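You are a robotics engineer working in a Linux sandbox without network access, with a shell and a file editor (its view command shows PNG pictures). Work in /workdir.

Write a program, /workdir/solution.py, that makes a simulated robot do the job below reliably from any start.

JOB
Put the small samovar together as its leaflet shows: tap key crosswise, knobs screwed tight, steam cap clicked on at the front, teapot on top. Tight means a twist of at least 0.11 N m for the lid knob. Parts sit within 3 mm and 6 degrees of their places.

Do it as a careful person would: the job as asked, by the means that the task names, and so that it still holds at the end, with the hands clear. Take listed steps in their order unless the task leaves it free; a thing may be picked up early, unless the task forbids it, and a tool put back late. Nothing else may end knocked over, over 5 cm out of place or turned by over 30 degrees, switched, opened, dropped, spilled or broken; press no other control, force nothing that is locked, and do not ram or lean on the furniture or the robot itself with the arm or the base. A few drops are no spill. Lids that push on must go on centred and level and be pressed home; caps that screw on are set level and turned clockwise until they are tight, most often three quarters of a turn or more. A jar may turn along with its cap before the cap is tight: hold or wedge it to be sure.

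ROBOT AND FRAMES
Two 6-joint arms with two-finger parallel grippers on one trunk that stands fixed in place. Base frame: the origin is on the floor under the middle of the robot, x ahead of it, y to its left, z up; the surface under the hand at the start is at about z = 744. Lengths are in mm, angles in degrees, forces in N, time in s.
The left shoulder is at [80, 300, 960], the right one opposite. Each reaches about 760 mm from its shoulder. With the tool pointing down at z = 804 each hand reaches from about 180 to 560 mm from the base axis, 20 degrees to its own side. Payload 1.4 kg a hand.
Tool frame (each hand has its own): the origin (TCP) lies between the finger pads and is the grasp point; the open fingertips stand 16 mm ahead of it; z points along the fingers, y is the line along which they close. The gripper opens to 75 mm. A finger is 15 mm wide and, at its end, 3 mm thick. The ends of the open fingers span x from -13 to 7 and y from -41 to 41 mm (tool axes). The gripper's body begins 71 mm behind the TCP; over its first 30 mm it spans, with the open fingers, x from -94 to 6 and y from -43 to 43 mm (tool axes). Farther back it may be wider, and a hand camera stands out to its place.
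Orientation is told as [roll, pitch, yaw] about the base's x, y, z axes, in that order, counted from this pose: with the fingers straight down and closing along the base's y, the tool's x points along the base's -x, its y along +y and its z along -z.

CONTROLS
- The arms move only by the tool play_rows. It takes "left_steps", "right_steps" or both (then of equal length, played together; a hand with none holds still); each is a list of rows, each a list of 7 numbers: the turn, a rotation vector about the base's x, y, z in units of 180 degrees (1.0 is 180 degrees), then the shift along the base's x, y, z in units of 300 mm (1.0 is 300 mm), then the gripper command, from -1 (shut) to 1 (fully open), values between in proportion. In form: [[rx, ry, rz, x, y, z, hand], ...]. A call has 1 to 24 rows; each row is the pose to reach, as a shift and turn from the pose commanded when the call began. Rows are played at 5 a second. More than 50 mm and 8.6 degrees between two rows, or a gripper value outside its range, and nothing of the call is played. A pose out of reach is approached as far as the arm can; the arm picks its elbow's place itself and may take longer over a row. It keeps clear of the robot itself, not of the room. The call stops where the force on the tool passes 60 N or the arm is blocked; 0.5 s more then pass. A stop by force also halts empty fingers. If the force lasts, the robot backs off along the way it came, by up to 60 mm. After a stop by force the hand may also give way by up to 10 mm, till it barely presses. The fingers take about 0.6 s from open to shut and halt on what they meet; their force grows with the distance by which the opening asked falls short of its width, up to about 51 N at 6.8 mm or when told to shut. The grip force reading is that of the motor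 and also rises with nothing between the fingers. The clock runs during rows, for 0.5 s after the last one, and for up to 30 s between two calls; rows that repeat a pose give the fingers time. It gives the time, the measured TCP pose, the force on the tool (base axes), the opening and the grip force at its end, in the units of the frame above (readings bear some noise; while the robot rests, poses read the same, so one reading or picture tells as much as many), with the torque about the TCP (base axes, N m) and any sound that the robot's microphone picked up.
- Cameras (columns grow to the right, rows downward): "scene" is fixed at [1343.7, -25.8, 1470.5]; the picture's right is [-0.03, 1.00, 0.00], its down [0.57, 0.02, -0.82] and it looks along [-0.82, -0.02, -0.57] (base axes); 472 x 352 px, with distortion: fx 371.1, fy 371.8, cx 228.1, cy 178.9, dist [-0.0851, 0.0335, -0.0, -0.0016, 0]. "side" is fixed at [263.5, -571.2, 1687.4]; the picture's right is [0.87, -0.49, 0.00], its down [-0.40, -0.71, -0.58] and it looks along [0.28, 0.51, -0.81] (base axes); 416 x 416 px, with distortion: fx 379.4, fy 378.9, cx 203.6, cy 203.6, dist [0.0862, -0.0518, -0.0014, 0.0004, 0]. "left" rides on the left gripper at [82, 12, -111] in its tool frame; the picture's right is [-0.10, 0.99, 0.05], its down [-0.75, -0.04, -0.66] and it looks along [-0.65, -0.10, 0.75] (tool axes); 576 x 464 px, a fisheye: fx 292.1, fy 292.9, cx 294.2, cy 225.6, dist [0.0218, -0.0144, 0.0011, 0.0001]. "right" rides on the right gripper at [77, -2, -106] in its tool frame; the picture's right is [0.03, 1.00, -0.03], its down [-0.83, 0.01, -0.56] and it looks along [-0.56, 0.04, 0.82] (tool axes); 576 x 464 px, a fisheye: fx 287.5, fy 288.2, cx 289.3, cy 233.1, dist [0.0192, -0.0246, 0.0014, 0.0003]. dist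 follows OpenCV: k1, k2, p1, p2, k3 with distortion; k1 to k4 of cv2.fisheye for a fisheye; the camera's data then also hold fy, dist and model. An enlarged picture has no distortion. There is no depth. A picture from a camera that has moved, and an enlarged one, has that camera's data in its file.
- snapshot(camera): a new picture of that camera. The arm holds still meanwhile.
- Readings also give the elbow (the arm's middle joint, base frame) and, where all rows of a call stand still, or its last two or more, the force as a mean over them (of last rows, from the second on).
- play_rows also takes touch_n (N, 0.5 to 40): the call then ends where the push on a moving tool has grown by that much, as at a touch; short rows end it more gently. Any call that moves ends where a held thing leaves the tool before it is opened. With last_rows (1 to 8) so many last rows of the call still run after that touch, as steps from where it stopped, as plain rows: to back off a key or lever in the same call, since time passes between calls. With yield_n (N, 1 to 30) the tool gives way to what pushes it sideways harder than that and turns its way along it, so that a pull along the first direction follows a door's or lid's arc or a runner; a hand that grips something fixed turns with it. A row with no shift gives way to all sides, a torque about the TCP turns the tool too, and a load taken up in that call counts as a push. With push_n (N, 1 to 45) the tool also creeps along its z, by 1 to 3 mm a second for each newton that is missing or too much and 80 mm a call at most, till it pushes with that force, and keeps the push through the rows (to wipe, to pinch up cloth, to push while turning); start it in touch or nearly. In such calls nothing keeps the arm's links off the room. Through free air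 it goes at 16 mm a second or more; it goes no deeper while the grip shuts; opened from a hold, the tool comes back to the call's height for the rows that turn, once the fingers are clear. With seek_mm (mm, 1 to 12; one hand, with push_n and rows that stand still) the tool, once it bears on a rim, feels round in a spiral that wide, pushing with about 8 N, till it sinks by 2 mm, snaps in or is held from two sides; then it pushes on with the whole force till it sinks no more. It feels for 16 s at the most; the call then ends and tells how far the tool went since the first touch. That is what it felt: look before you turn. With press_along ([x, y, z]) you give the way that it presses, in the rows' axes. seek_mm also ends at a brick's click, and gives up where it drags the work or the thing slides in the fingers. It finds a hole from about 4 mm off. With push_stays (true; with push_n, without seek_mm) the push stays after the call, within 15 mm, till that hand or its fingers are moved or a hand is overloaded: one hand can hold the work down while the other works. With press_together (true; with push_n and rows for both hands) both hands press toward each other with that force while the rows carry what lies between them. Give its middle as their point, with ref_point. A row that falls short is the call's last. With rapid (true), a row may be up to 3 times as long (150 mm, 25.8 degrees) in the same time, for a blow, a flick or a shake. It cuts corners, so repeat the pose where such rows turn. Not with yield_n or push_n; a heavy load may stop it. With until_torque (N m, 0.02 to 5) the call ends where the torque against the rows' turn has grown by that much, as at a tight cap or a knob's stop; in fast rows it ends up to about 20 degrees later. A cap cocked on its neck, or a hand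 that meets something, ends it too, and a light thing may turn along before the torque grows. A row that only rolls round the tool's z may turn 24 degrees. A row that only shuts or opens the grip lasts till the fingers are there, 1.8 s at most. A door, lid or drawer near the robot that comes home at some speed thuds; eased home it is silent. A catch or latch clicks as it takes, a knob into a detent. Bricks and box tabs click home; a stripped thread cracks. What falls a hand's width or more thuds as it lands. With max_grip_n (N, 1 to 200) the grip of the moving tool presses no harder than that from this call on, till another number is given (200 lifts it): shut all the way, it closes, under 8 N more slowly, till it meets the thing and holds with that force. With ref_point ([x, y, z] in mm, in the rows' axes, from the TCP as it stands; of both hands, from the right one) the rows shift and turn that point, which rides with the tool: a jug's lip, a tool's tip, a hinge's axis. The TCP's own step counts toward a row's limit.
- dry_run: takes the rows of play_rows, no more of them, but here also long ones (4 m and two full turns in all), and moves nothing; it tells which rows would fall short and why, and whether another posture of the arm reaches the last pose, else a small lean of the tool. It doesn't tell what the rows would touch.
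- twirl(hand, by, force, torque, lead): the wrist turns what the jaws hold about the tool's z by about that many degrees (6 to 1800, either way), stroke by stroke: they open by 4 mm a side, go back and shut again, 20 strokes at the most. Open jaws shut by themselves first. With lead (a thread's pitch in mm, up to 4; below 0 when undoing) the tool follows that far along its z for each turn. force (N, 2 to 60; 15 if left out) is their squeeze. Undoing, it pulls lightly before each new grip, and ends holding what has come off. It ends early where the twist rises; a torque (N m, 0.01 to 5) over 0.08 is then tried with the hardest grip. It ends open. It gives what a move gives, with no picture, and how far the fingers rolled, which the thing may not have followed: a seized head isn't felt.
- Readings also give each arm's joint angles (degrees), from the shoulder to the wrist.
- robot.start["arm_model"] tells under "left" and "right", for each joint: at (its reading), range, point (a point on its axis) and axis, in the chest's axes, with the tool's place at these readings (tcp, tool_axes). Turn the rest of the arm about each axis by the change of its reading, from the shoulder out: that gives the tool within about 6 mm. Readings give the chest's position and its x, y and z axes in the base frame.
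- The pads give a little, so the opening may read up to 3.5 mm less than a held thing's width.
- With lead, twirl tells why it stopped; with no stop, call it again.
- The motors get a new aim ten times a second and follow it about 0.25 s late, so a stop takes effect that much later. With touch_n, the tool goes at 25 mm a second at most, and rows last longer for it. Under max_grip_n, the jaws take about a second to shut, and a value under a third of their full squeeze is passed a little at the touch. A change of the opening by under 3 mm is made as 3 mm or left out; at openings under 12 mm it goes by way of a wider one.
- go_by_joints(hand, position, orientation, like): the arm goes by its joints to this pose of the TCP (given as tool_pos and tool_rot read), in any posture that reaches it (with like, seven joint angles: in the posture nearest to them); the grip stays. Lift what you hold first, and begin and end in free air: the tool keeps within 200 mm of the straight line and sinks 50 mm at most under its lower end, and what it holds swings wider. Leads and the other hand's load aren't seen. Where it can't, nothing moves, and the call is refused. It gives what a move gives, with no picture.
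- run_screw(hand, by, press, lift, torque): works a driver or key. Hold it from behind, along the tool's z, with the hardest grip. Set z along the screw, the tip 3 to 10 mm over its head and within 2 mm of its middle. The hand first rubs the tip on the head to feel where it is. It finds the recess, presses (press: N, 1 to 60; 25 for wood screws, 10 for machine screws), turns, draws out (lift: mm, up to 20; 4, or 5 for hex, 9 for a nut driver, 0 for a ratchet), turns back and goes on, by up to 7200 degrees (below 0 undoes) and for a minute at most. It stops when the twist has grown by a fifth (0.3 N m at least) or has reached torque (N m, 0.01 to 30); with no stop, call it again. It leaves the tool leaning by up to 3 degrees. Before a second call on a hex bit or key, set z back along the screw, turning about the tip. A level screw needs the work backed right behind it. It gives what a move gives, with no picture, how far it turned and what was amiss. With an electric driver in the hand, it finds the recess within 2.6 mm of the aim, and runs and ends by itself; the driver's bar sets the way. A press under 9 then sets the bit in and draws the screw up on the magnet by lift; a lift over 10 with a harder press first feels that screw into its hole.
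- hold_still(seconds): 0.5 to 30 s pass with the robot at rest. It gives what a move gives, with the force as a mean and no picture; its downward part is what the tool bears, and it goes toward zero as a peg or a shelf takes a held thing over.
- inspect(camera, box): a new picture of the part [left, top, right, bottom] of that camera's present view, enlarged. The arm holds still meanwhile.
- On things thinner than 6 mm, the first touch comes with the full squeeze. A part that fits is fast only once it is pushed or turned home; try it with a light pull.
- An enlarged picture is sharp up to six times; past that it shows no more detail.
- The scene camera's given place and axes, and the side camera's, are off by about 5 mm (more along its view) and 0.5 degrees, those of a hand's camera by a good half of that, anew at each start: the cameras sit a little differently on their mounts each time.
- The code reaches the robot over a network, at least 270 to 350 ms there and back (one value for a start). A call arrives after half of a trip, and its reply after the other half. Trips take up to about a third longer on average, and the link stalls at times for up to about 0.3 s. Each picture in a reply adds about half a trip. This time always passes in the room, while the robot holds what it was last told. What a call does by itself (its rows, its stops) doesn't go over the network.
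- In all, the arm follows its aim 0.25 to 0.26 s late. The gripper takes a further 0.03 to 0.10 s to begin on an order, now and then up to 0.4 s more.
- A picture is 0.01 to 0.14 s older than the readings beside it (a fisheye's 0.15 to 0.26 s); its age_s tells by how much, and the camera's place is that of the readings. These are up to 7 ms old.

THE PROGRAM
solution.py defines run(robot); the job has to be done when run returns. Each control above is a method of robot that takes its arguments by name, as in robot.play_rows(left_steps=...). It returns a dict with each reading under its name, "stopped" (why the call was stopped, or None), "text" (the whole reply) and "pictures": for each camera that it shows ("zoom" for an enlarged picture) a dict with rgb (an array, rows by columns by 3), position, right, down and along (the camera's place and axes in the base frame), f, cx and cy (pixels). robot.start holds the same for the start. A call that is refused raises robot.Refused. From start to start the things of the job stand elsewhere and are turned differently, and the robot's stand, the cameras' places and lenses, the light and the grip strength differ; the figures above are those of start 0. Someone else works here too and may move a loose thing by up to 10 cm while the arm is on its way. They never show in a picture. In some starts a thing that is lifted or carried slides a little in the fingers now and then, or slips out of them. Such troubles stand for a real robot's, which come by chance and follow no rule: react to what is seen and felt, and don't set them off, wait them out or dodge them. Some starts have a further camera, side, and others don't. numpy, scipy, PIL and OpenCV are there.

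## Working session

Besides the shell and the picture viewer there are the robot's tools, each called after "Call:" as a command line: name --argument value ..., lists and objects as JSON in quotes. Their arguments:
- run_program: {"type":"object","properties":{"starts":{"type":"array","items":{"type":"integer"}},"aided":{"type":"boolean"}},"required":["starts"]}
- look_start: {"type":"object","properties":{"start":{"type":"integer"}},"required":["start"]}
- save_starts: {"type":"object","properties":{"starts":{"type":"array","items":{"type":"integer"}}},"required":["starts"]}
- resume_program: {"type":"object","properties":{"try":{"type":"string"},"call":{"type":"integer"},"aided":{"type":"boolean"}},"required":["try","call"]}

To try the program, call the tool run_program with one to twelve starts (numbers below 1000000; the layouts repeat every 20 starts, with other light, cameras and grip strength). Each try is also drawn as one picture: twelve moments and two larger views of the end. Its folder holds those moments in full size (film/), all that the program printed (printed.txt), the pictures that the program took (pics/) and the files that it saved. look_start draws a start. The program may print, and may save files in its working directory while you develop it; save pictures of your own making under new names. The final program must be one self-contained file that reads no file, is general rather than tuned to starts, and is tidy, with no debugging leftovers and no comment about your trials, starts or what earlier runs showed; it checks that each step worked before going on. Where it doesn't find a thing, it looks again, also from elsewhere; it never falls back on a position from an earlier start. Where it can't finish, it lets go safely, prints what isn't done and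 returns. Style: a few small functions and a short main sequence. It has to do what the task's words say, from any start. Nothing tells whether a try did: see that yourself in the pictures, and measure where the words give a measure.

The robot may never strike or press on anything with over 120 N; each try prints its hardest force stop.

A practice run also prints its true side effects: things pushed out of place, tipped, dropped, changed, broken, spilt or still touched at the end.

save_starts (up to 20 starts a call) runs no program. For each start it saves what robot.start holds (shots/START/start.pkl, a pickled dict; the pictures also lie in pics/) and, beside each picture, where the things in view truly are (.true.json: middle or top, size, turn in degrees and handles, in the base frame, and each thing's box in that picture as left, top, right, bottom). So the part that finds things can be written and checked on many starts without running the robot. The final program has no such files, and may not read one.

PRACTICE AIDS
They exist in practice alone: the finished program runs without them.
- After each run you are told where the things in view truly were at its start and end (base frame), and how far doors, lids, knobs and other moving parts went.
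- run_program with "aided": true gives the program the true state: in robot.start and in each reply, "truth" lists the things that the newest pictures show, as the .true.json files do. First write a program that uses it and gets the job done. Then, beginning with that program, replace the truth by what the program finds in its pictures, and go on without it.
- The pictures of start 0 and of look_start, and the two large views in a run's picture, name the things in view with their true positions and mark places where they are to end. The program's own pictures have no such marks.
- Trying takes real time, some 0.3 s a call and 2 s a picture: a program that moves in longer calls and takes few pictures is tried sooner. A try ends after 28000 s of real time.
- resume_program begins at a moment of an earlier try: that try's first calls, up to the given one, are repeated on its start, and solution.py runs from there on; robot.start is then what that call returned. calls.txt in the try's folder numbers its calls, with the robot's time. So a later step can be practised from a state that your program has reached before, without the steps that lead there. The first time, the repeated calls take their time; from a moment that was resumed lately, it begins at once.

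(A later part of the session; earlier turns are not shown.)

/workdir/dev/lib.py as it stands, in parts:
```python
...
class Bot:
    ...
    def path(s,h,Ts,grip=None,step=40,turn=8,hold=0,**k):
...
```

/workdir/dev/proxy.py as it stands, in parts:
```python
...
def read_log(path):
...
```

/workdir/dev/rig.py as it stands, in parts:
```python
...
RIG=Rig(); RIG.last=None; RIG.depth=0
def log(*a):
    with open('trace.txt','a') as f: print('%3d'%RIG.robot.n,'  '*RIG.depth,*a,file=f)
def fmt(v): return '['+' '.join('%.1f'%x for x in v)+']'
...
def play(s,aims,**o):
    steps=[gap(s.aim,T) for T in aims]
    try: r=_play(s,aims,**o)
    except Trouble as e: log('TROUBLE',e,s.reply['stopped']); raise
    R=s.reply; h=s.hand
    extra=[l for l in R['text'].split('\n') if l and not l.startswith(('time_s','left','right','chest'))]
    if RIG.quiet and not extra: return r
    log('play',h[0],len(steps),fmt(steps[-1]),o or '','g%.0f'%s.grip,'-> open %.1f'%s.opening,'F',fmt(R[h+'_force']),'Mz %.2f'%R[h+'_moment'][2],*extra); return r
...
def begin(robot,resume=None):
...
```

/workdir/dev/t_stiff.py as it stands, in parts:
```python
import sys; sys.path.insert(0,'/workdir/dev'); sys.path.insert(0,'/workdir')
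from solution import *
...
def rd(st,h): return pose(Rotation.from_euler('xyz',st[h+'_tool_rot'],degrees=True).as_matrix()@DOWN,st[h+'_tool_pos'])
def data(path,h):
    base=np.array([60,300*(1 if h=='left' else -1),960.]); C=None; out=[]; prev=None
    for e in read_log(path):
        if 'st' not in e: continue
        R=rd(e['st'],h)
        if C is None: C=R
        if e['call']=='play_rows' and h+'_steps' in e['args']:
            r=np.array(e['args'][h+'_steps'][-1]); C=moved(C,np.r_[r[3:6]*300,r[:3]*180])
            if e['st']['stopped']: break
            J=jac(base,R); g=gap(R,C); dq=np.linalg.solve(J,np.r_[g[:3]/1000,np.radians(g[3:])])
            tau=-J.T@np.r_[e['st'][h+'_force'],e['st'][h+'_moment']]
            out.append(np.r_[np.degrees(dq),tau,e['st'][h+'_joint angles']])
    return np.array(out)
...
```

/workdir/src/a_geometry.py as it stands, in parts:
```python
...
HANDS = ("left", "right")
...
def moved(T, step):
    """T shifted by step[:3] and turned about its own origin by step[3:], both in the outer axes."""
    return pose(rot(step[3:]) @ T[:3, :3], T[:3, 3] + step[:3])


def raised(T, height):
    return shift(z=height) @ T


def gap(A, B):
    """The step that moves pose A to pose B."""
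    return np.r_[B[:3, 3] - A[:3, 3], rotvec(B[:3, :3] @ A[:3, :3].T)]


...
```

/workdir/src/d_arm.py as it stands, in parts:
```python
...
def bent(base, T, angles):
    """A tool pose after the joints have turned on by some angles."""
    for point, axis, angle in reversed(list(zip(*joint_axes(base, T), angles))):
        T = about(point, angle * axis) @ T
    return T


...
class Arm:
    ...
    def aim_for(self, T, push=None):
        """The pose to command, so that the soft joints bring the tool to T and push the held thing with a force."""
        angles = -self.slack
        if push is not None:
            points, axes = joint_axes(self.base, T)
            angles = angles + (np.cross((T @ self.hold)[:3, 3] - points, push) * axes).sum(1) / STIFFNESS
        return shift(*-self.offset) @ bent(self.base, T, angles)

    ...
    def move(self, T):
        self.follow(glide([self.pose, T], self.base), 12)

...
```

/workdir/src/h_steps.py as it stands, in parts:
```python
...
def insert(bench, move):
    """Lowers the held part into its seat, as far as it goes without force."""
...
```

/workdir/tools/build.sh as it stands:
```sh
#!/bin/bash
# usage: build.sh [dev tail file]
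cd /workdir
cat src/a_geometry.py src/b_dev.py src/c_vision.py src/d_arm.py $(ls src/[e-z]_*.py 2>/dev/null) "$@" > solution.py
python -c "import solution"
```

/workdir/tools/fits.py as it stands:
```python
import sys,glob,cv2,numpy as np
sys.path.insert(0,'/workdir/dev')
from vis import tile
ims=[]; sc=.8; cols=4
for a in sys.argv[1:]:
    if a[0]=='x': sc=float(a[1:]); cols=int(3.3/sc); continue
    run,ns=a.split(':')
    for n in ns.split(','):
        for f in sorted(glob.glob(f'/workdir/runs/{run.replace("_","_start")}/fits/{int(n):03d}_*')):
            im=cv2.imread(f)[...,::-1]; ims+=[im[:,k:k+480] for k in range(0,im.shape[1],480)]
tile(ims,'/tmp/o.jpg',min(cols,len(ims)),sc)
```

View /workdir/runs/018_start3/film.png

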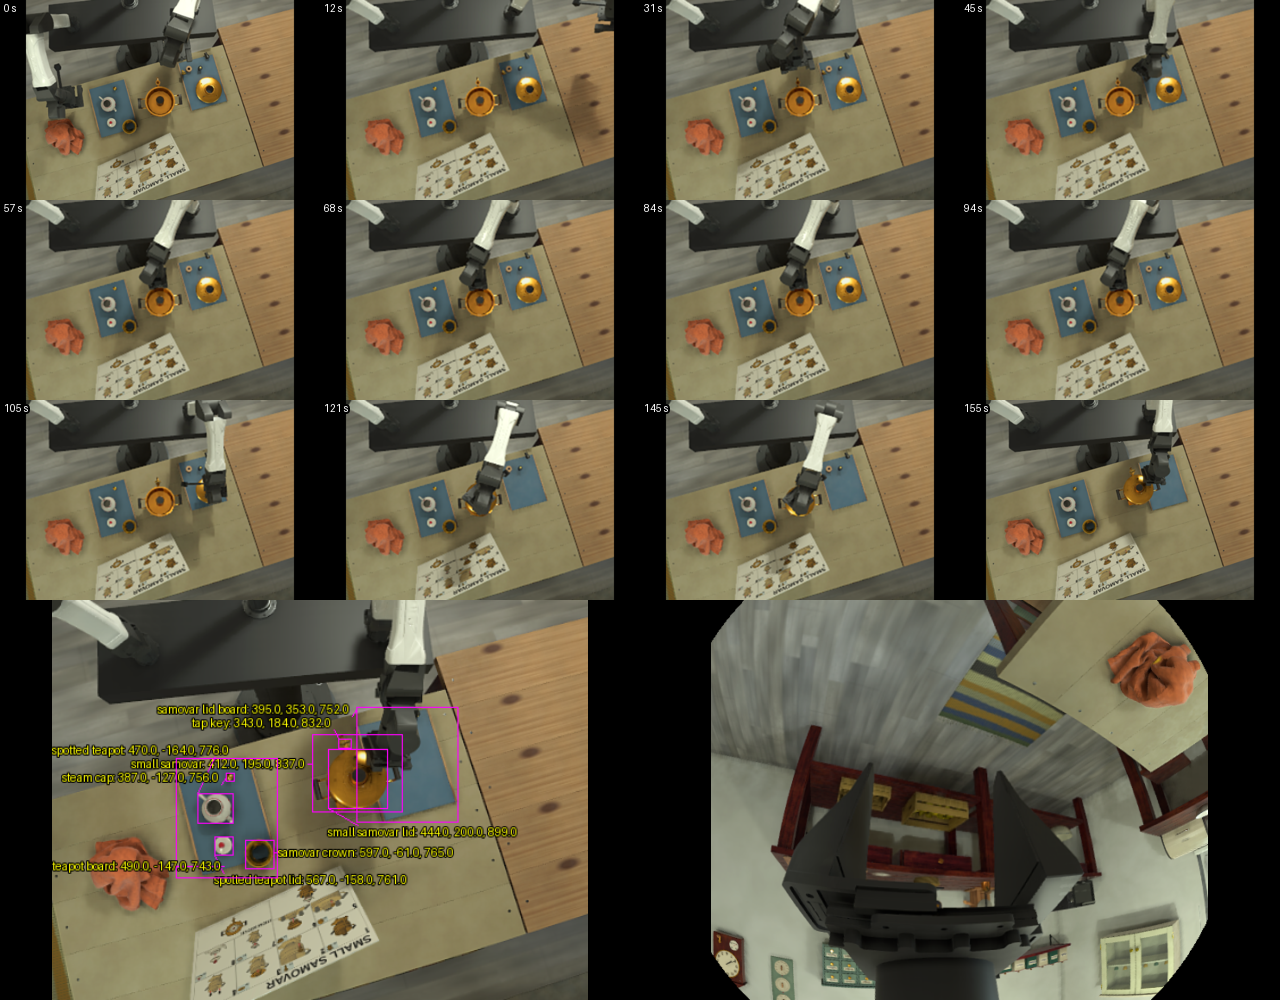

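```bash
cd /workdir && tail -n 4 runs/018_start3/trace.txt | cut -c1-150; cat > tools/steps.py <<'E'
import sys; sys.path.insert(0,'/workdir/dev')
from t_stiff import *
np.set_printoptions(precision=1)
run,h,a,b,name=sys.argv[1:6]; R0=None
for e in read_log(f'/workdir/runs/{run.replace("_","_start")}/log.pks'):
    if e['call']=='play_rows' and int(a)<=e['n']<=int(b):
        R=rd(e['st'],h); R0=R if R0 is None else R0; r=np.array(e['args'][h+'_steps'][-1])
        print(e['n'],'cmd',fmt(np.r_[r[3:6]*300,r[:3]*180]),'at',fmt(gap(R0,R)),'q',e['st'][h+'_joint angles'][0],e['st'][h+'_joint angles'][-2:],*[('%d %d %d'%tuple(t['centre']),t['tilt']) for t in e['truth'] or [] if t['name']==name])
E
python tools/steps.py 018_3 left 32 70 'tap key'; grep -h "lower\|see.*\(samovar\|lid \)" runs/018_start{8,14}/trace.txt | grep -v knob | cut -c1-110
```

```text
113  === checkpoint lid
113  plan lid knob 1 left lean 20.0 w 22.6 cost 0.0 
114  play l 1 [0.0 0.0 0.0 0.0 0.0 0.0]  g37 -> open 37.8 F [2.1 -1.8 0.3] Mz 0.00
115  TROUBLE the left arm was stopped (stopped in row 9 (left hand): the held thing left the tool; the commanded pose is now the measured one) stopped
32 cmd [44.4 -143.4 75.2 1.6 1.5 48.1] at [0.0 0.0 0.0 0.0 0.0 0.0] q 32.9 [101.5, 28.9] ('389 105 880', 1)
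36 cmd [0.4 0.9 -14.2 0.0 0.2 -0.1] at [0.8 0.1 -13.5 -0.1 -0.1 -0.0] q 32.8 [101.5, 28.9] ('389 105 867', 1)
37 cmd [-0.4 1.0 -5.1 0.1 0.3 -0.1] at [0.1 1.8 -20.1 0.3 0.6 -0.2] q 32.6 [101.3, 28.6] ('388 106 860', 0)
41 cmd [2.0 0.5 -4.1 0.2 0.2 0.6] at [0.4 2.6 -24.3 0.6 1.0 0.0] q 32.5 [101.4, 28.6] ('388 107 856', 1)
42 cmd [1.4 -0.5 -3.0 0.0 -0.2 0.4] at [1.3 2.9 -27.3 0.8 1.1 0.3] q 32.4 [101.6, 28.8] ('389 107 853', 1)
43 cmd [0.5 -0.8 -3.0 -0.2 -0.3 0.1] at [4.6 -0.1 -28.3 0.1 0.2 0.5] q 32.5 [101.6, 29.1] ('393 104 852', 0)
44 cmd [-2.8 2.2 -3.0 0.5 0.6 -0.1] at [5.7 -0.5 -28.4 -0.1 -0.2 0.6] q 32.5 [101.7, 29.1] ('394 104 852', 1)
45 cmd [-3.9 2.6 -3.0 0.7 1.0 -0.1] at [4.7 0.0 -28.7 0.2 -0.1 0.6] q 32.5 [101.8, 29.1] ('393 104 852', 1)
46 cmd [0.0 0.0 -3.0 0.0 0.0 0.0] at [4.5 -0.5 -28.8 0.2 -0.1 0.5] q 32.6 [101.8, 29.2] ('393 104 852', 1)
47 cmd [0.0 0.0 -3.0 0.0 0.0 0.0] at [5.0 0.1 -29.0 0.2 -0.1 0.6] q 32.5 [101.8, 29.1] ('393 104 852', 1)
48 cmd [6.4 -5.5 12.1 -1.3 -1.6 -0.1] at [5.0 0.5 -28.2 -0.0 -0.1 0.6] q 32.4 [101.6, 29.1] ('393 105 852', 1)
49 cmd [0.0 0.4 13.5 -0.2 0.0 0.0] at [3.4 2.2 -21.2 0.5 0.6 0.6] q 32.4 [101.7, 29.1] ('391 106 859', 0)
50 cmd [-3.2 1.6 17.3 0.6 0.9 -0.2] at [0.9 3.0 -2.5 0.7 1.0 0.5] q 32.5 [101.6, 29.0] ('389 107 878', 1)
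54 cmd [0.6 -0.8 -12.1 -0.3 -0.1 -0.2] at [1.4 1.4 -9.3 0.6 0.7 0.4] q 32.6 [101.7, 29.1] ('390 107 871', 0)
55 cmd [-0.2 0.6 -7.1 -0.2 0.1 -0.1] at [1.6 0.1 -16.2 0.1 0.7 0.0] q 32.5 [101.1, 28.8] ('390 105 864', 0)
56 cmd [-0.5 2.1 -2.5 0.2 0.1 0.3] at [0.7 3.1 -20.1 0.2 1.0 0.2] q 32.2 [101.1, 28.6] ('388 107 860', 0)
60 cmd [1.4 -0.8 -3.9 0.3 -0.2 0.2] at [2.0 3.1 -23.6 0.8 0.8 0.5] q 32.4 [101.7, 28.9] ('390 108 857', 1)
61 cmd [-0.3 -0.8 -3.0 -0.2 -0.0 -0.1] at [2.0 2.7 -27.8 0.5 0.7 0.5] q 32.3 [101.5, 28.9] ('390 108 853', 0)
62 cmd [-0.3 -0.4 -3.0 0.1 0.1 -0.1] at [1.9 3.5 -29.4 0.6 0.9 0.5] q 32.3 [101.5, 28.9] ('390 108 851', 0)
63 cmd [-0.2 -1.2 -3.0 -0.0 -0.1 -0.1] at [2.4 1.8 -31.0 0.5 0.8 0.4] q 32.4 [101.5, 29.0] ('391 107 849', 0)
64 cmd [-0.7 0.5 -3.0 0.1 -0.0 0.1] at [1.8 1.2 -33.7 0.3 0.8 0.4] q 32.5 [101.4, 29.0] ('390 106 847', 0)
65 cmd [0.0 0.0 -3.0 0.0 0.0 0.0] at [1.4 0.9 -37.2 0.3 0.8 0.3] q 32.5 [101.4, 29.0] ('390 106 843', 0)
66 cmd [0.0 0.0 -5.4 0.0 0.0 0.0] at [1.9 1.6 -43.4 0.4 0.9 0.5] q 32.4 [101.4, 29.0] ('390 106 837', 0)
67 cmd [0.0 0.0 -3.0 0.0 0.0 0.0] at [1.9 1.3 -46.0 0.3 0.9 0.4] q 32.4 [101.4, 29.0] ('390 106 835', 0)
68 cmd [0.0 0.0 -3.0 0.0 0.0 0.0] at [1.7 0.9 -48.4 0.3 0.8 0.4] q 32.5 [101.4, 29.0] ('390 106 832', 0)
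69 cmd [0.0 0.0 -3.0 0.0 0.0 0.0] at [1.9 0.8 -48.5 0.3 0.7 0.4] q 32.5 [101.4, 29.1] ('390 106 832', 0)
70 cmd [0.0 0.0 -3.0 0.0 0.0 0.0] at [2.0 1.0 -48.8 0.3 0.7 0.4] q 32.5 [101.4, 29.1] ('390 106 832', 0)
 19  see r samovar 0.56/443 off [-8.5 -12.3 -9.4] slack [-0.2 -1.7 0.7 -1.2] err[2.7 -11.4 -4.0] yaw-1 tilt0/0
 21  see r samovar 0.55/419 off [-9.6 -9.8 -10.3] slack [-0.2 -1.6 0.7 -1.3] err[2.7 -11.4 -4.0] yaw-1 tilt0/0
 40  see r samovar 0.44/619 off [-11.2 -7.9 -11.0] slack [-0.2 -1.7 0.9 -1.0] err[2.7 -11.1 -4.0] yaw-2 tilt0/
 45  see r samovar 0.47/602 off [-11.0 -8.6 -10.9] slack [-0.2 -1.7 0.9 -1.0] err[2.7 -11.1 -4.0] yaw-2 tilt0/
 55  lower r x10 left [-0.6 0.6 0.1 -0.2 0.2 0.2] F [-1.2 0.2 3.4] -0.1
 58  see r samovar 0.52/250 off [-11.1 -8.8 -10.8] slack [-0.2 -1.7 0.9 -1.0] err[2.7 -11.1 -4.1] yaw-2 tilt0/
 63  see l samovar 0.43/415 off [-9.0 -6.2 -14.5] slack [-0.2 -1.9 -0.9 0.1] err[2.5 -10.1 -4.0] yaw-3 tilt0/0
 65  see l samovar 0.43/408 off [-10.3 -11.5 -13.3] slack [-0.1 -1.3 -1.8 -1.5] err[2.7 -11.2 -4.1] yaw-2 tilt
 68  see l lid 0.55/461 off [-3.6 -16.9 -11.8] slack [-0.1 -1.2 -2.0 -1.7] err[5.4 -12.8 -9.6] yaw-1 tilt0/0
 70  see l lid 0.54/443 off [-3.7 -17.7 -11.6] slack [-0.1 -1.2 -2.1 -1.8] err[5.4 -12.8 -9.6] yaw-1 tilt0/0
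 88  lower l x6 left [-1.1 0.3 0.2 -0.1 -0.0 0.0] F [-1.0 0.5 0.2] -0.2
 93  see l lid 0.55/455 off [-4.7 -18.2 -12.0] slack [-0.1 -1.1 -2.2 -2.6] err[4.0 -12.8 -9.8] yaw-0 tilt0/0
 95  see l lid 0.43/456 off [-3.6 -15.7 -11.4] slack [-0.1 -1.1 -2.2 -2.8] err[4.0 -12.8 -9.8] yaw-0 tilt0/0
106  see l samovar 0.43/456 off [-9.8 -15.1 -14.5] slack [-0.1 -0.9 -2.1 -2.6] err[2.8 -11.8 -4.1] yaw-0 tilt0
114  see l samovar 0.43/479 off [-11.0 -16.8 -14.8] slack [-0.1 -0.8 -2.1 -2.5] err[2.8 -11.8 -4.1] yaw-0 tilt
129  lower l x15 left [0.8 0.8 0.3 0.5 0.7 0.2] F [3.2 -3.9 1.7] -0.3
132  see l samovar 0.39/359 off [-9.6 -15.9 -14.2] slack [-0.1 -0.8 -2.1 -2.6] err[2.8 -11.8 -4.0] yaw-0 tilt0
156  see r lid 0.38/421 off [-6.3 -8.7 -11.4] slack [-0.2 -1.5 1.0 -1.6] err[1.7 -12.0 -9.0] yaw-1 tilt0/0
162  see r lid 0.32/438 off [-6.9 -8.9 -12.0] slack [-0.2 -1.5 0.9 -1.7] err[1.7 -12.0 -9.0] yaw-1 tilt0/0
169  lower r x7 left [-0.7 -0.6 1.1 -0.3 0.6 0.0] F [1.5 -0.5 3.6] -1.1
172  see r lid 0.34/192 off [-7.6 -8.9 -11.2] slack [-0.2 -1.5 1.0 -1.6] err[0.7 -13.0 -9.0] yaw-1 tilt0/0
 19  see l samovar 0.44/432 off [-1.4 -10.8 -2.6] slack [0.2 1.5 -0.3 0.7] err[-0.7 -11.2 4.3] yaw1 tilt0/0
 21  see l samovar 0.46/434 off [-0.6 -8.3 -1.9] slack [0.1 1.3 -0.0 1.2] err[-0.7 -11.1 4.3] yaw1 tilt0/0
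 35  see l samovar 0.44/844 off [3.3 -9.0 -2.9] slack [0.1 1.4 -0.4 0.8] err[-0.7 -11.1 4.3] yaw1 tilt0/0
 40  see l samovar 0.41/837 off [1.7 -10.6 -2.9] slack [0.1 1.4 -0.4 0.8] err[-0.7 -11.3 4.3] yaw1 tilt0/0
 44  see l samovar 0.41/818 off [1.3 -10.6 -2.9] slack [0.1 1.4 -0.4 0.8] err[-0.7 -11.3 4.3] yaw1 tilt0/0
 55  lower l x11 left [0.6 0.3 0.2 -0.0 -0.1 -0.2] F [-0.4 -1.0 4.8] -0.2
 58  see l samovar 0.47/427 off [2.3 -9.7 -3.2] slack [0.1 1.3 -0.4 0.8] err[-0.7 -11.3 4.3] yaw1 tilt0/0
 63  see l lid 0.32/436 off [6.4 -14.2 -2.4] slack [0.1 1.3 -0.4 0.9] err[0.3 -11.4 -2.2] yaw179 tilt0/0
 65  see l lid 0.57/437 off [5.6 -12.9 -3.7] slack [0.1 1.3 -0.2 1.0] err[0.3 -11.4 -2.2] yaw-1 tilt0/0
 67  see l lid 0.62/441 off [5.7 -11.1 -2.1] slack [0.1 1.3 -0.1 1.1] err[0.3 -11.4 -2.2] yaw0 tilt0/0
 69  see l lid 0.57/438 off [6.2 -9.5 -2.0] slack [0.1 1.3 -0.1 1.1] err[0.3 -11.4 -2.2] yaw-0 tilt0/0
 81  see l samovar 0.45/314 off [-1.2 -8.8 -3.3] slack [0.1 1.4 -0.0 1.2] err[-2.7 -11.0 4.2] yaw1 tilt0/0
 86  see l samovar 0.45/319 off [-2.7 -10.9 -3.5] slack [0.1 1.5 0.0 1.3] err[-2.7 -11.2 4.2] yaw1 tilt0/0
 91  see l samovar 0.43/319 off [-1.6 -10.6 -4.0] slack [0.1 1.5 0.1 1.3] err[-2.7 -11.1 4.2] yaw1 tilt0/0
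106  lower l x15 left [0.0 -0.0 -0.8 0.8 0.9 -0.1] F [0.9 -1.6 2.4] 0.8
109  see l samovar 0.32/296 off [-1.4 -9.8 -4.0] slack [0.1 1.4 -0.0 1.3] err[-2.7 -11.0 4.4] yaw0 tilt0/0
114  see r samovar 0.30/348 off [3.0 -22.7 -6.1] slack [0.3 2.8 1.1 0.3] err[-2.8 -12.5 4.2] yaw3 tilt0/0
116  see r samovar 0.37/321 off [6.7 -17.9 -3.3] slack [0.3 2.7 1.3 0.1] err[-2.8 -11.9 4.3] yaw2 tilt0/0
132  see r lid 0.29/432 off [3.6 -8.9 -2.0] slack [0.4 3.6 2.2 0.3] err[-4.5 -11.2 -1.7] yaw1 tilt0/0
137  see r lid 0.29/398 off [3.8 -7.9 -1.9] slack [0.3 3.5 2.4 0.2] err[-4.5 -11.2 -1.7] yaw1 tilt0/0
143  lower r x6 left [-0.8 -1.1 -7.1 -0.6 0.5 -0.0] F [0.3 0.6 6.7] 7.1
149  see r lid 0.35/419 off [4.8 -7.6 -2.5] slack [0.4 3.8 2.6 0.7] err[-4.5 -11.2 -1.7] yaw0 tilt0/0
154  see r lid 0.35/395 off [6.2 -7.5 -3.1] slack [0.4 3.9 2.6 0.8] err[-4.5 -11.2 -1.7] yaw0 tilt0/0
161  lower r x7 left [-1.4 -0.2 -5.9 -0.2 0.5 -0.1] F [2.3 0.8 5.9] 5.9
167  see r lid 0.37/424 off [6.3 -8.0 -2.8] slack [0.4 3.9 2.6 0.9] err[-4.5 -11.2 -1.7] yaw0 tilt0/0
172  see r lid 0.37/410 off [6.8 -7.4 -2.2] slack [0.4 4.0 2.6 1.0] err[-4.5 -11.2 -1.7] yaw-0 tilt0/0
178  lower r x6 left [-0.2 0.8 -0.4 -0.3 0.4 0.1] F [6.4 4.4 5.3] 0.4
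181  see r lid 0.30/199 off [6.1 -6.9 -1.5] slack [0.4 3.9 2.7 0.9] err[-4.5 -11.2 -1.7] yaw1 tilt0/0
```

```bash
cd /workdir && cat > dev/r2.py <<'E'
def run(robot):
    b,x=begin(robot,'/workdir/runs/018_start3/cp_075.pkl'); a=b.arms[0]; RIG.quiet=1
    T0=raised(a.pose,20); a.move(T0); rng=np.random.default_rng(0)
    FR=np.array([.3,.7,-.7,-.9,.4,.35])
    for name,n,amp,per in [('plain',3,0,2),('slow',12,0,2),('d.7/2',12,.7,2),('d1.2/2',12,1.2,2),('d2/2',12,2,2),('d.7/4',16,.7,4),('d1.2/4',16,1.2,4),('d1.2/2long',24,1.2,2)]:
        E=[]
        for k in range(10):
            T=moved(T0,np.r_[rng.uniform(-1,1,3)*[3,3,6],0,0,0]); A=a.aim_for(T); g=gap(a.aim,A)
            a.play([bent(a.shoulder,moved(a.aim,g*min((i+1)/(n if not amp else 3),1)),amp*FR*(1-i/(n-1))*(1 if i%per<per/2 else -1)) for i in range(n)])
            E.append(gap(T,a.pose))
        print(name,np.round(np.mean(E,0),1),' '.join('%.2f'%v for v in np.std(E,0)))
E
tools/build.sh dev/rig.py dev/r2.py
```

```text
(no output)
```

Call:
resume_program --try "018_start3" --call 75 --aided true

```text
start 3: the program ran to its end; ended at 386 s after 84 calls; force stops 0; side effects: none; picture: runs/019_start3/film.png
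truly, at the start (base frame, mm): small samovar middle [460.0, 107.0, 837.0], turned -90.0 degrees; tap key middle [342.0, 247.0, 775.0], turned 42.0 degrees; small samovar lid middle [443.0, 376.0, 762.0], turned 47.0 degrees; samovar crown middle [597.0, -61.0, 765.0], turned -136.0 degrees; spotted teapot middle [470.0, -164.0, 776.0], turned -134.0 degrees; spotted teapot lid middle [567.0, -158.0, 761.0], turned -170.0 degrees; lid knob middle [254.0, 389.0, 758.0], turned -162.0 degrees; lid knob middle [323.0, 341.0, 764.0], turned -162.0 degrees; steam cap middle [387.0, -127.0, 756.0], turned -36.0 degrees; teapot board middle [490.0, -147.0, 743.0], turned -79.0 degrees; orange t-shirt middle [613.0, -417.0, 769.0], its own corners (two of the hem, then the upper outer ends) [[632.0, -494.0, 739.0], [610.0, -424.0, 739.0], [701.0, -351.0, 739.0], [547.0, -485.0, 739.0]], the middle of its top edge [620.0, -330.0, 742.0], 21% lying open; samovar lid board middle [395.0, 349.0, 752.0], turned -81.0 degrees
truly, at the end (base frame, mm): small samovar middle [460.0, 107.0, 837.0], turned -90.0 degrees; tap key middle [390.0, 106.0, 832.0], turned 91.0 degrees; small samovar lid middle [443.0, 376.0, 762.0], turned 47.0 degrees; samovar crown middle [597.0, -61.0, 765.0], turned -136.0 degrees; spotted teapot middle [470.0, -164.0, 776.0], turned -134.0 degrees; spotted teapot lid middle [567.0, -158.0, 761.0], turned -170.0 degrees; lid knob middle [253.0, 391.0, 758.0], turned 109.0 degrees; lid knob middle [323.0, 341.0, 764.0], turned -162.0 degrees; steam cap middle [387.0, -127.0, 756.0], turned -36.0 degrees; samovar lid board middle [395.0, 349.0, 752.0], turned -81.0 degrees; teapot board middle [490.0, -147.0, 743.0], turned -79.0 degrees; samovar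 leaflet middle [809.0, -20.0, 870.0], turned -71.0 degrees
plain [-0.2  0.2  0.   0.   0.   0. ] 0.91 0.80 2.16 0.15 0.24 0.08
slow [-0.   0.2 -0.   0.  -0.  -0. ] 0.71 0.60 1.79 0.11 0.15 0.08
d.7/2 [-0.1  0.3 -0.7  0.   0.1 -0. ] 0.48 0.33 0.54 0.06 0.09 0.06
d1.2/2 [-0.4  0.1 -1.   0.   0.1 -0. ] 0.54 0.47 0.52 0.04 0.09 0.12
d2/2 [-0.5  0.2 -1.   0.   0.2  0. ] 0.40 0.52 0.62 0.07 0.10 0.06
d.7/4 [-0.  -0.3 -0.8  0.   0.  -0. ] 0.24 0.31 0.43 0.11 0.09 0.09
d1.2/4 [ 0.   0.2 -0.9  0.   0.1 -0. ] 0.55 0.68 0.88 0.09 0.12 0.08
d1.2/2long [ 0.3  0.1 -0.5  0.   0.1 -0.1] 0.47 0.26 0.31 0.04 0.05 0.10
```

```bash
cd /workdir; cat > /tmp/a.py <<'E'
import sys,glob; sys.path.insert(0,'/workdir/dev')
from t_stiff import *
np.set_printoptions(precision=2)
for f in sorted(glob.glob('/workdir/runs/010_*/log.pks')):
    o=[]
    for h in HANDS:
        D=data(f,h)
        if len(D)>5: o+=[len(D),np.std(D[:,:6],0),np.mean(D[:,1:4],0)]
    print(f.split('/')[3][9:],*o)
E
python /tmp/a.py
```

```text
0
1
12
14
17
18
2
3
4
6
8
9
```

```bash
cd /workdir && python tools/fits.py 018_14:137,114 018_8:162 018_14:63 x1.05
```

```text
(no output)
```

View /tmp/o.jpg

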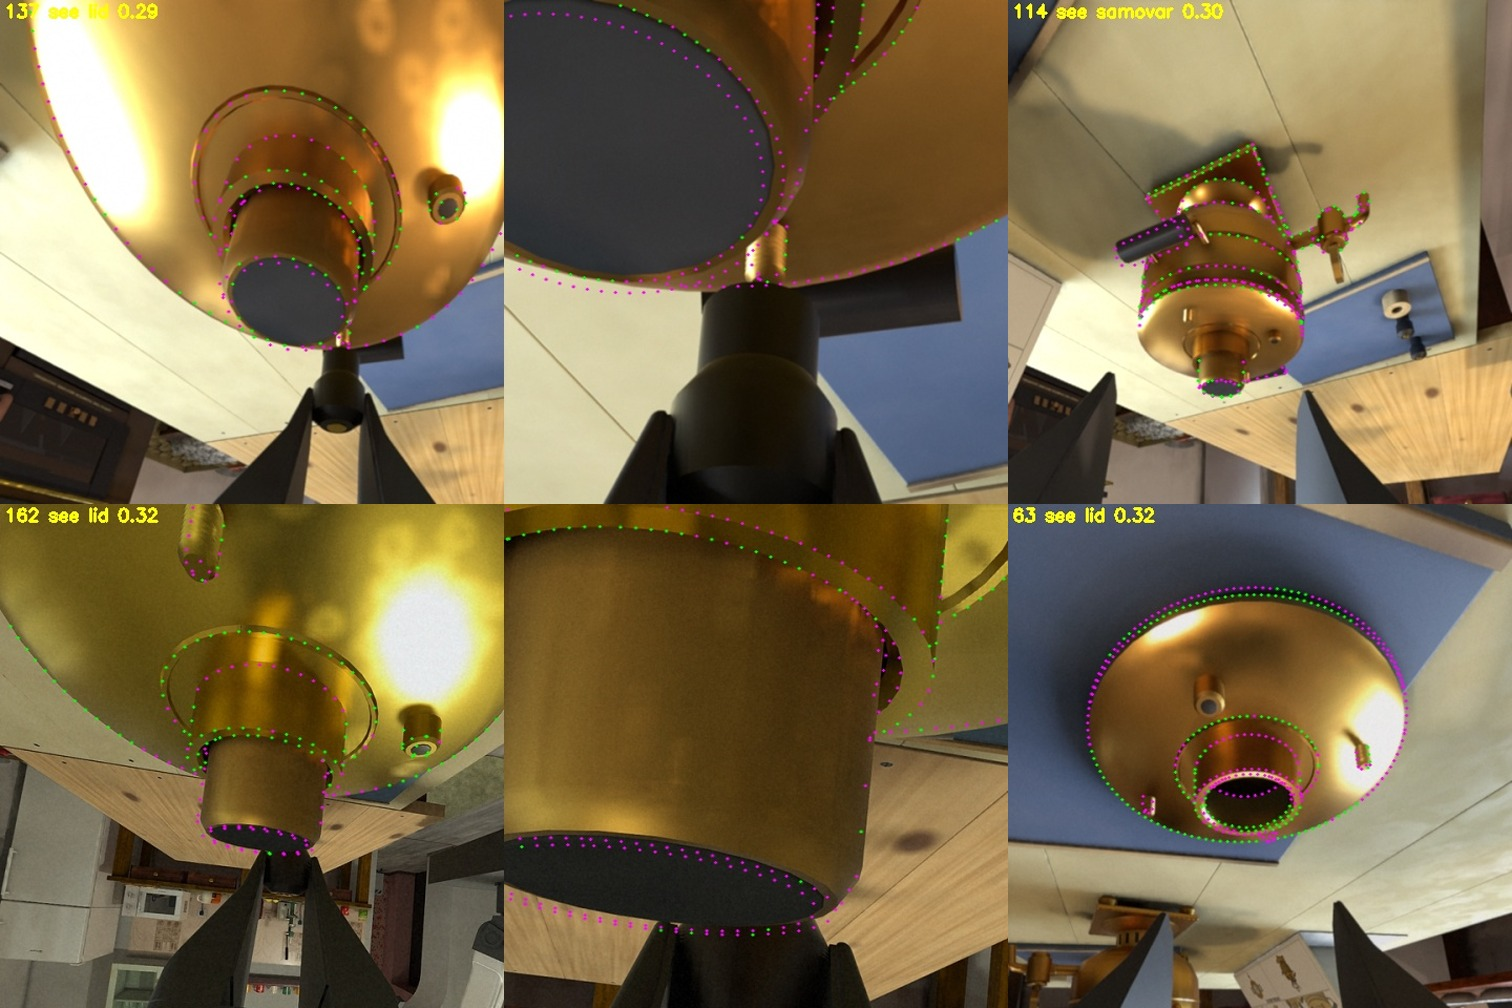

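```bash
cd /workdir && cat dev/bundle.py dev/calib.py; grep -n "def " dev/vis.py; du -sh runs; df -h . | tail -1
```

```text
import sys; sys.path.insert(0,'/workdir/dev')
from calib import *
from scipy.spatial import cKDTree
class Item:
    def __init__(s,pics,n,T,prior,spread,args=(),w=1.,id=''): s.pics,s.n,s.T,s.prior,s.spread,s.args,s.w,s.id=pics,n,T,prior,np.array(spread,float),args,w,id; s.match=0
def edge_of(shape,P,W):
    e=shape.edges; a=e[:,:3]; d=e[:,3:6]-a; L=norm(d,axis=1)+1e-9; u=d/L[:,None]
    t=(P@u.T-(a*u).sum(1))
    d2=(P*P).sum(1)[:,None]-2*P@a.T+(a*a).sum(1)-t*t+np.maximum(0,np.maximum(-t,t-L))**2+(1-W@u.T)
    k=d2.argmin(1); return k,t[np.arange(len(k)),k]/L[k]
def dedges(s0,s1,eps):
    a,b=s0.edges[:,:6],s1.edges[:,:6]
    if a.shape==b.shape and abs(a-b).max()<6*eps: return (b-a)/eps
    b=np.vstack([b,b[:,[3,4,5,0,1,2]]]); d,k=cKDTree(b).query(a); return (b[k]-a)/eps*(d<10*eps)[:,None]
def bundle(items,n,p,free,widths,sig=1.5,p0=None,count=400,minmatch=0.,scale=None):
    p=dict(p); p0=dict(p0 or p); free=[k for k in free]; eps=.02
    for width in widths:
        cache={}
        def shp(args):
            if args not in cache:
                s0=build(n,p,*args); cache[args]=s0,np.stack([dedges(s0,build(n,{**p,k:p[k]+eps},*args),eps) for k in free],-1)
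            return cache[args]
        H=np.eye(len(free))/sig**2; g=np.array([p0[k]-p[k] for k in free])/sig**2; back=[]
        for it in items:
            s,D=shp(it.args); f=refine(it.pics,s,it.T,it.prior,it.spread,(width,),count); it.T=f.pose; it.match=f.match
            if f.match<=minmatch: continue
            rows=[]
            for pic in it.pics:
                P,W=outline(pic,s,it.T,count)
                if len(P)<6: continue
                off,tr,J=pull(pic,it.T,P,W,width); k,t=edge_of(s,P,W)
                dP=D[k,:3]*(1-t)[:,None,None]+D[k,3:]*t[:,None,None]
                rows.append((off,tr,J,np.einsum('ni,nik->nk',J[:,:3]@it.T[:3,:3],dP)))
            off,tr,J,K=map(np.concatenate,zip(*rows)); w=tr/(2.5*width)**2*it.w
            S=np.diag(1/it.spread**2); A=(J.T*w)@J+S; B=(J.T*w)@K; a=(J.T*w)@off+S@gap(it.T,it.prior)
            AB=np.linalg.solve(A,np.c_[B,a]); H+=(K.T*w)@K-B.T@AB[:,:-1]; g+=(K.T*w)@off-B.T@AB[:,-1]; back.append((it,AB))
        d=np.linalg.solve(H,g)
        for k,x in zip(free,d): p[k]+=x
        for it,AB in back: it.T=moved(it.T,AB[:,-1]-AB[:,:-1]@d)
    sd=np.sqrt(np.diag(np.linalg.inv(H)))
    print(n,'match %.3f'%np.mean([it.match for it in items]),len(back),'/',len(items),' '.join('%s=%.2f%s'%(k,p[k],'(%.1f)'%s if s>.15 else '') for k,s in zip(free,sd)))
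    return p
def store(n,p):
    f='/workdir/dev/params.json'; d=json.load(open(f)) if os.path.exists(f) else {}
    d[n]={k:round(float(v),3) for k,v in p.items()}; json.dump(d,open(f,'w'))
def show(items,p,size=400,cols=4,out='/tmp/o.jpg',crop=None):
    ims=[]
    for k,it in enumerate(items):
        im=draw(it.pics[0],[(build(it.n,p,*it.args),it.T)],size=size); cv2.putText(im,f'{it.id} {it.match:.2f}',(4,14),0,.45,(255,255,0),1); ims.append(im if crop is None else im[crop])
    tile(ims,out,cols)
def readT(st,h): return pose(Rotation.from_euler('xyz',st[h+'_tool_rot'],degrees=True).as_matrix()@np.diag([-1.,1,-1]),st[h+'_tool_pos'])
def gather(n,p,runs,minmatch=0.15):
    shape=build(n,p); items=[]; last=None
    for e in views(runs):
        if e['name']=='tap' and n=='body':
            if last is not None and last[0]==e['st']['time_s'] and len(last[1].pics)==1:
                pic=Picture(e['pic']); pic.blockers=blockers(e)
                if norm(pic.pose[:3,3]-last[1].pics[0].pose[:3,3])<1: last[1].pics.append(pic)
            continue
        if KEY.get(e['name'])!=n: continue
        r=first_fit(e,n,shape)
        if r is None: continue
        pic,f,t=r; hand=e['cam'] in HANDS
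        if f.match<minmatch: continue
        it=Item([pic],n,f.pose,f.pose,[30,30,30,6,6,6] if hand else [30,30,30,2,2,2],id=e['id'][4:].replace('start','')); it.match=f.match; it.e=e; it.t=t
        items.append(it); last=e['st']['time_s'],it
    return items
import sys; sys.path.insert(0,'/workdir/dev')
from models import *
from vis import tile, load, toolT
import pickle, glob
from proxy import read_log
def views(runs):
    out=[]
    for f in sorted(sum((glob.glob(f'/workdir/runs/{r}*/log.pks') for r in runs),[])):
        for e in read_log(f):
            if 'pic' in e: e['id']=f.split('/')[3]+':%d'%e['n']; out.append(e)
    for f in sorted(sum((glob.glob(f'/workdir/runs/{r}*/log.pkl') for r in runs),[])):
        for i,e in enumerate(pickle.load(open(f,'rb'))):
            e['id']=f.split('/')[3]+':%d'%i; out.append(e)
    return out
KEY={v:k for k,v in NAME.items()}; KEY.update(samovar='body',tap='body')
def first_fit(e,n,shape):
    pic=Picture(e['pic']); pic.blockers=blockers(e); c=[t for t in e['truth'] if t['name']==NAME[n]]
    if not c: return None
    t=min(c,key=lambda t:norm(pic.project(np.array(t['centre'],float))-pic.size/2))
    hand=e['cam'] in HANDS
    return pic,locate([pic],shape,true_poses(n,t,shape),30 if hand else 15,[20,20,20,5,5,5] if hand else [10,10,10,1,1,1],4),t
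if __name__=='__main__':
    P=params(); n=sys.argv[1]; shape=build(n,P[n]); ims=[]
    V=[e for e in views(sys.argv[2].split(',')) if KEY.get(e['name'])==n]
    sel=eval(sys.argv[3]) if len(sys.argv)>3 else range(len(V))
    for k in sel:
        e=V[k]; r=first_fit(e,n,shape)
        if r is None: continue
        pic,f,t=r; im=draw(pic,[(shape,f.pose)],size=int(sys.argv[4]) if len(sys.argv)>4 else 300); cv2.putText(im,f'{k} {f.match:.2f}',(4,14),0,.5,(255,255,0),1); ims.append(im)
    tile(ims,'/tmp/o.jpg',int(sys.argv[5]) if len(sys.argv)>5 else 6); print(len(V))
4:def rectify(C,O,ex,ey,xr,yr,sc,grid=10,T=None):
17:def tile(ims,out,cols=3,scale=1):
23:def load(run):
26:def toolT(e,h): return pose(tool_R(e['st'][h+'_tool_rot']),e['st'][h+'_tool_pos'])
406M	runs
/dev/vda        252G  2.2G   80G   3% /
```

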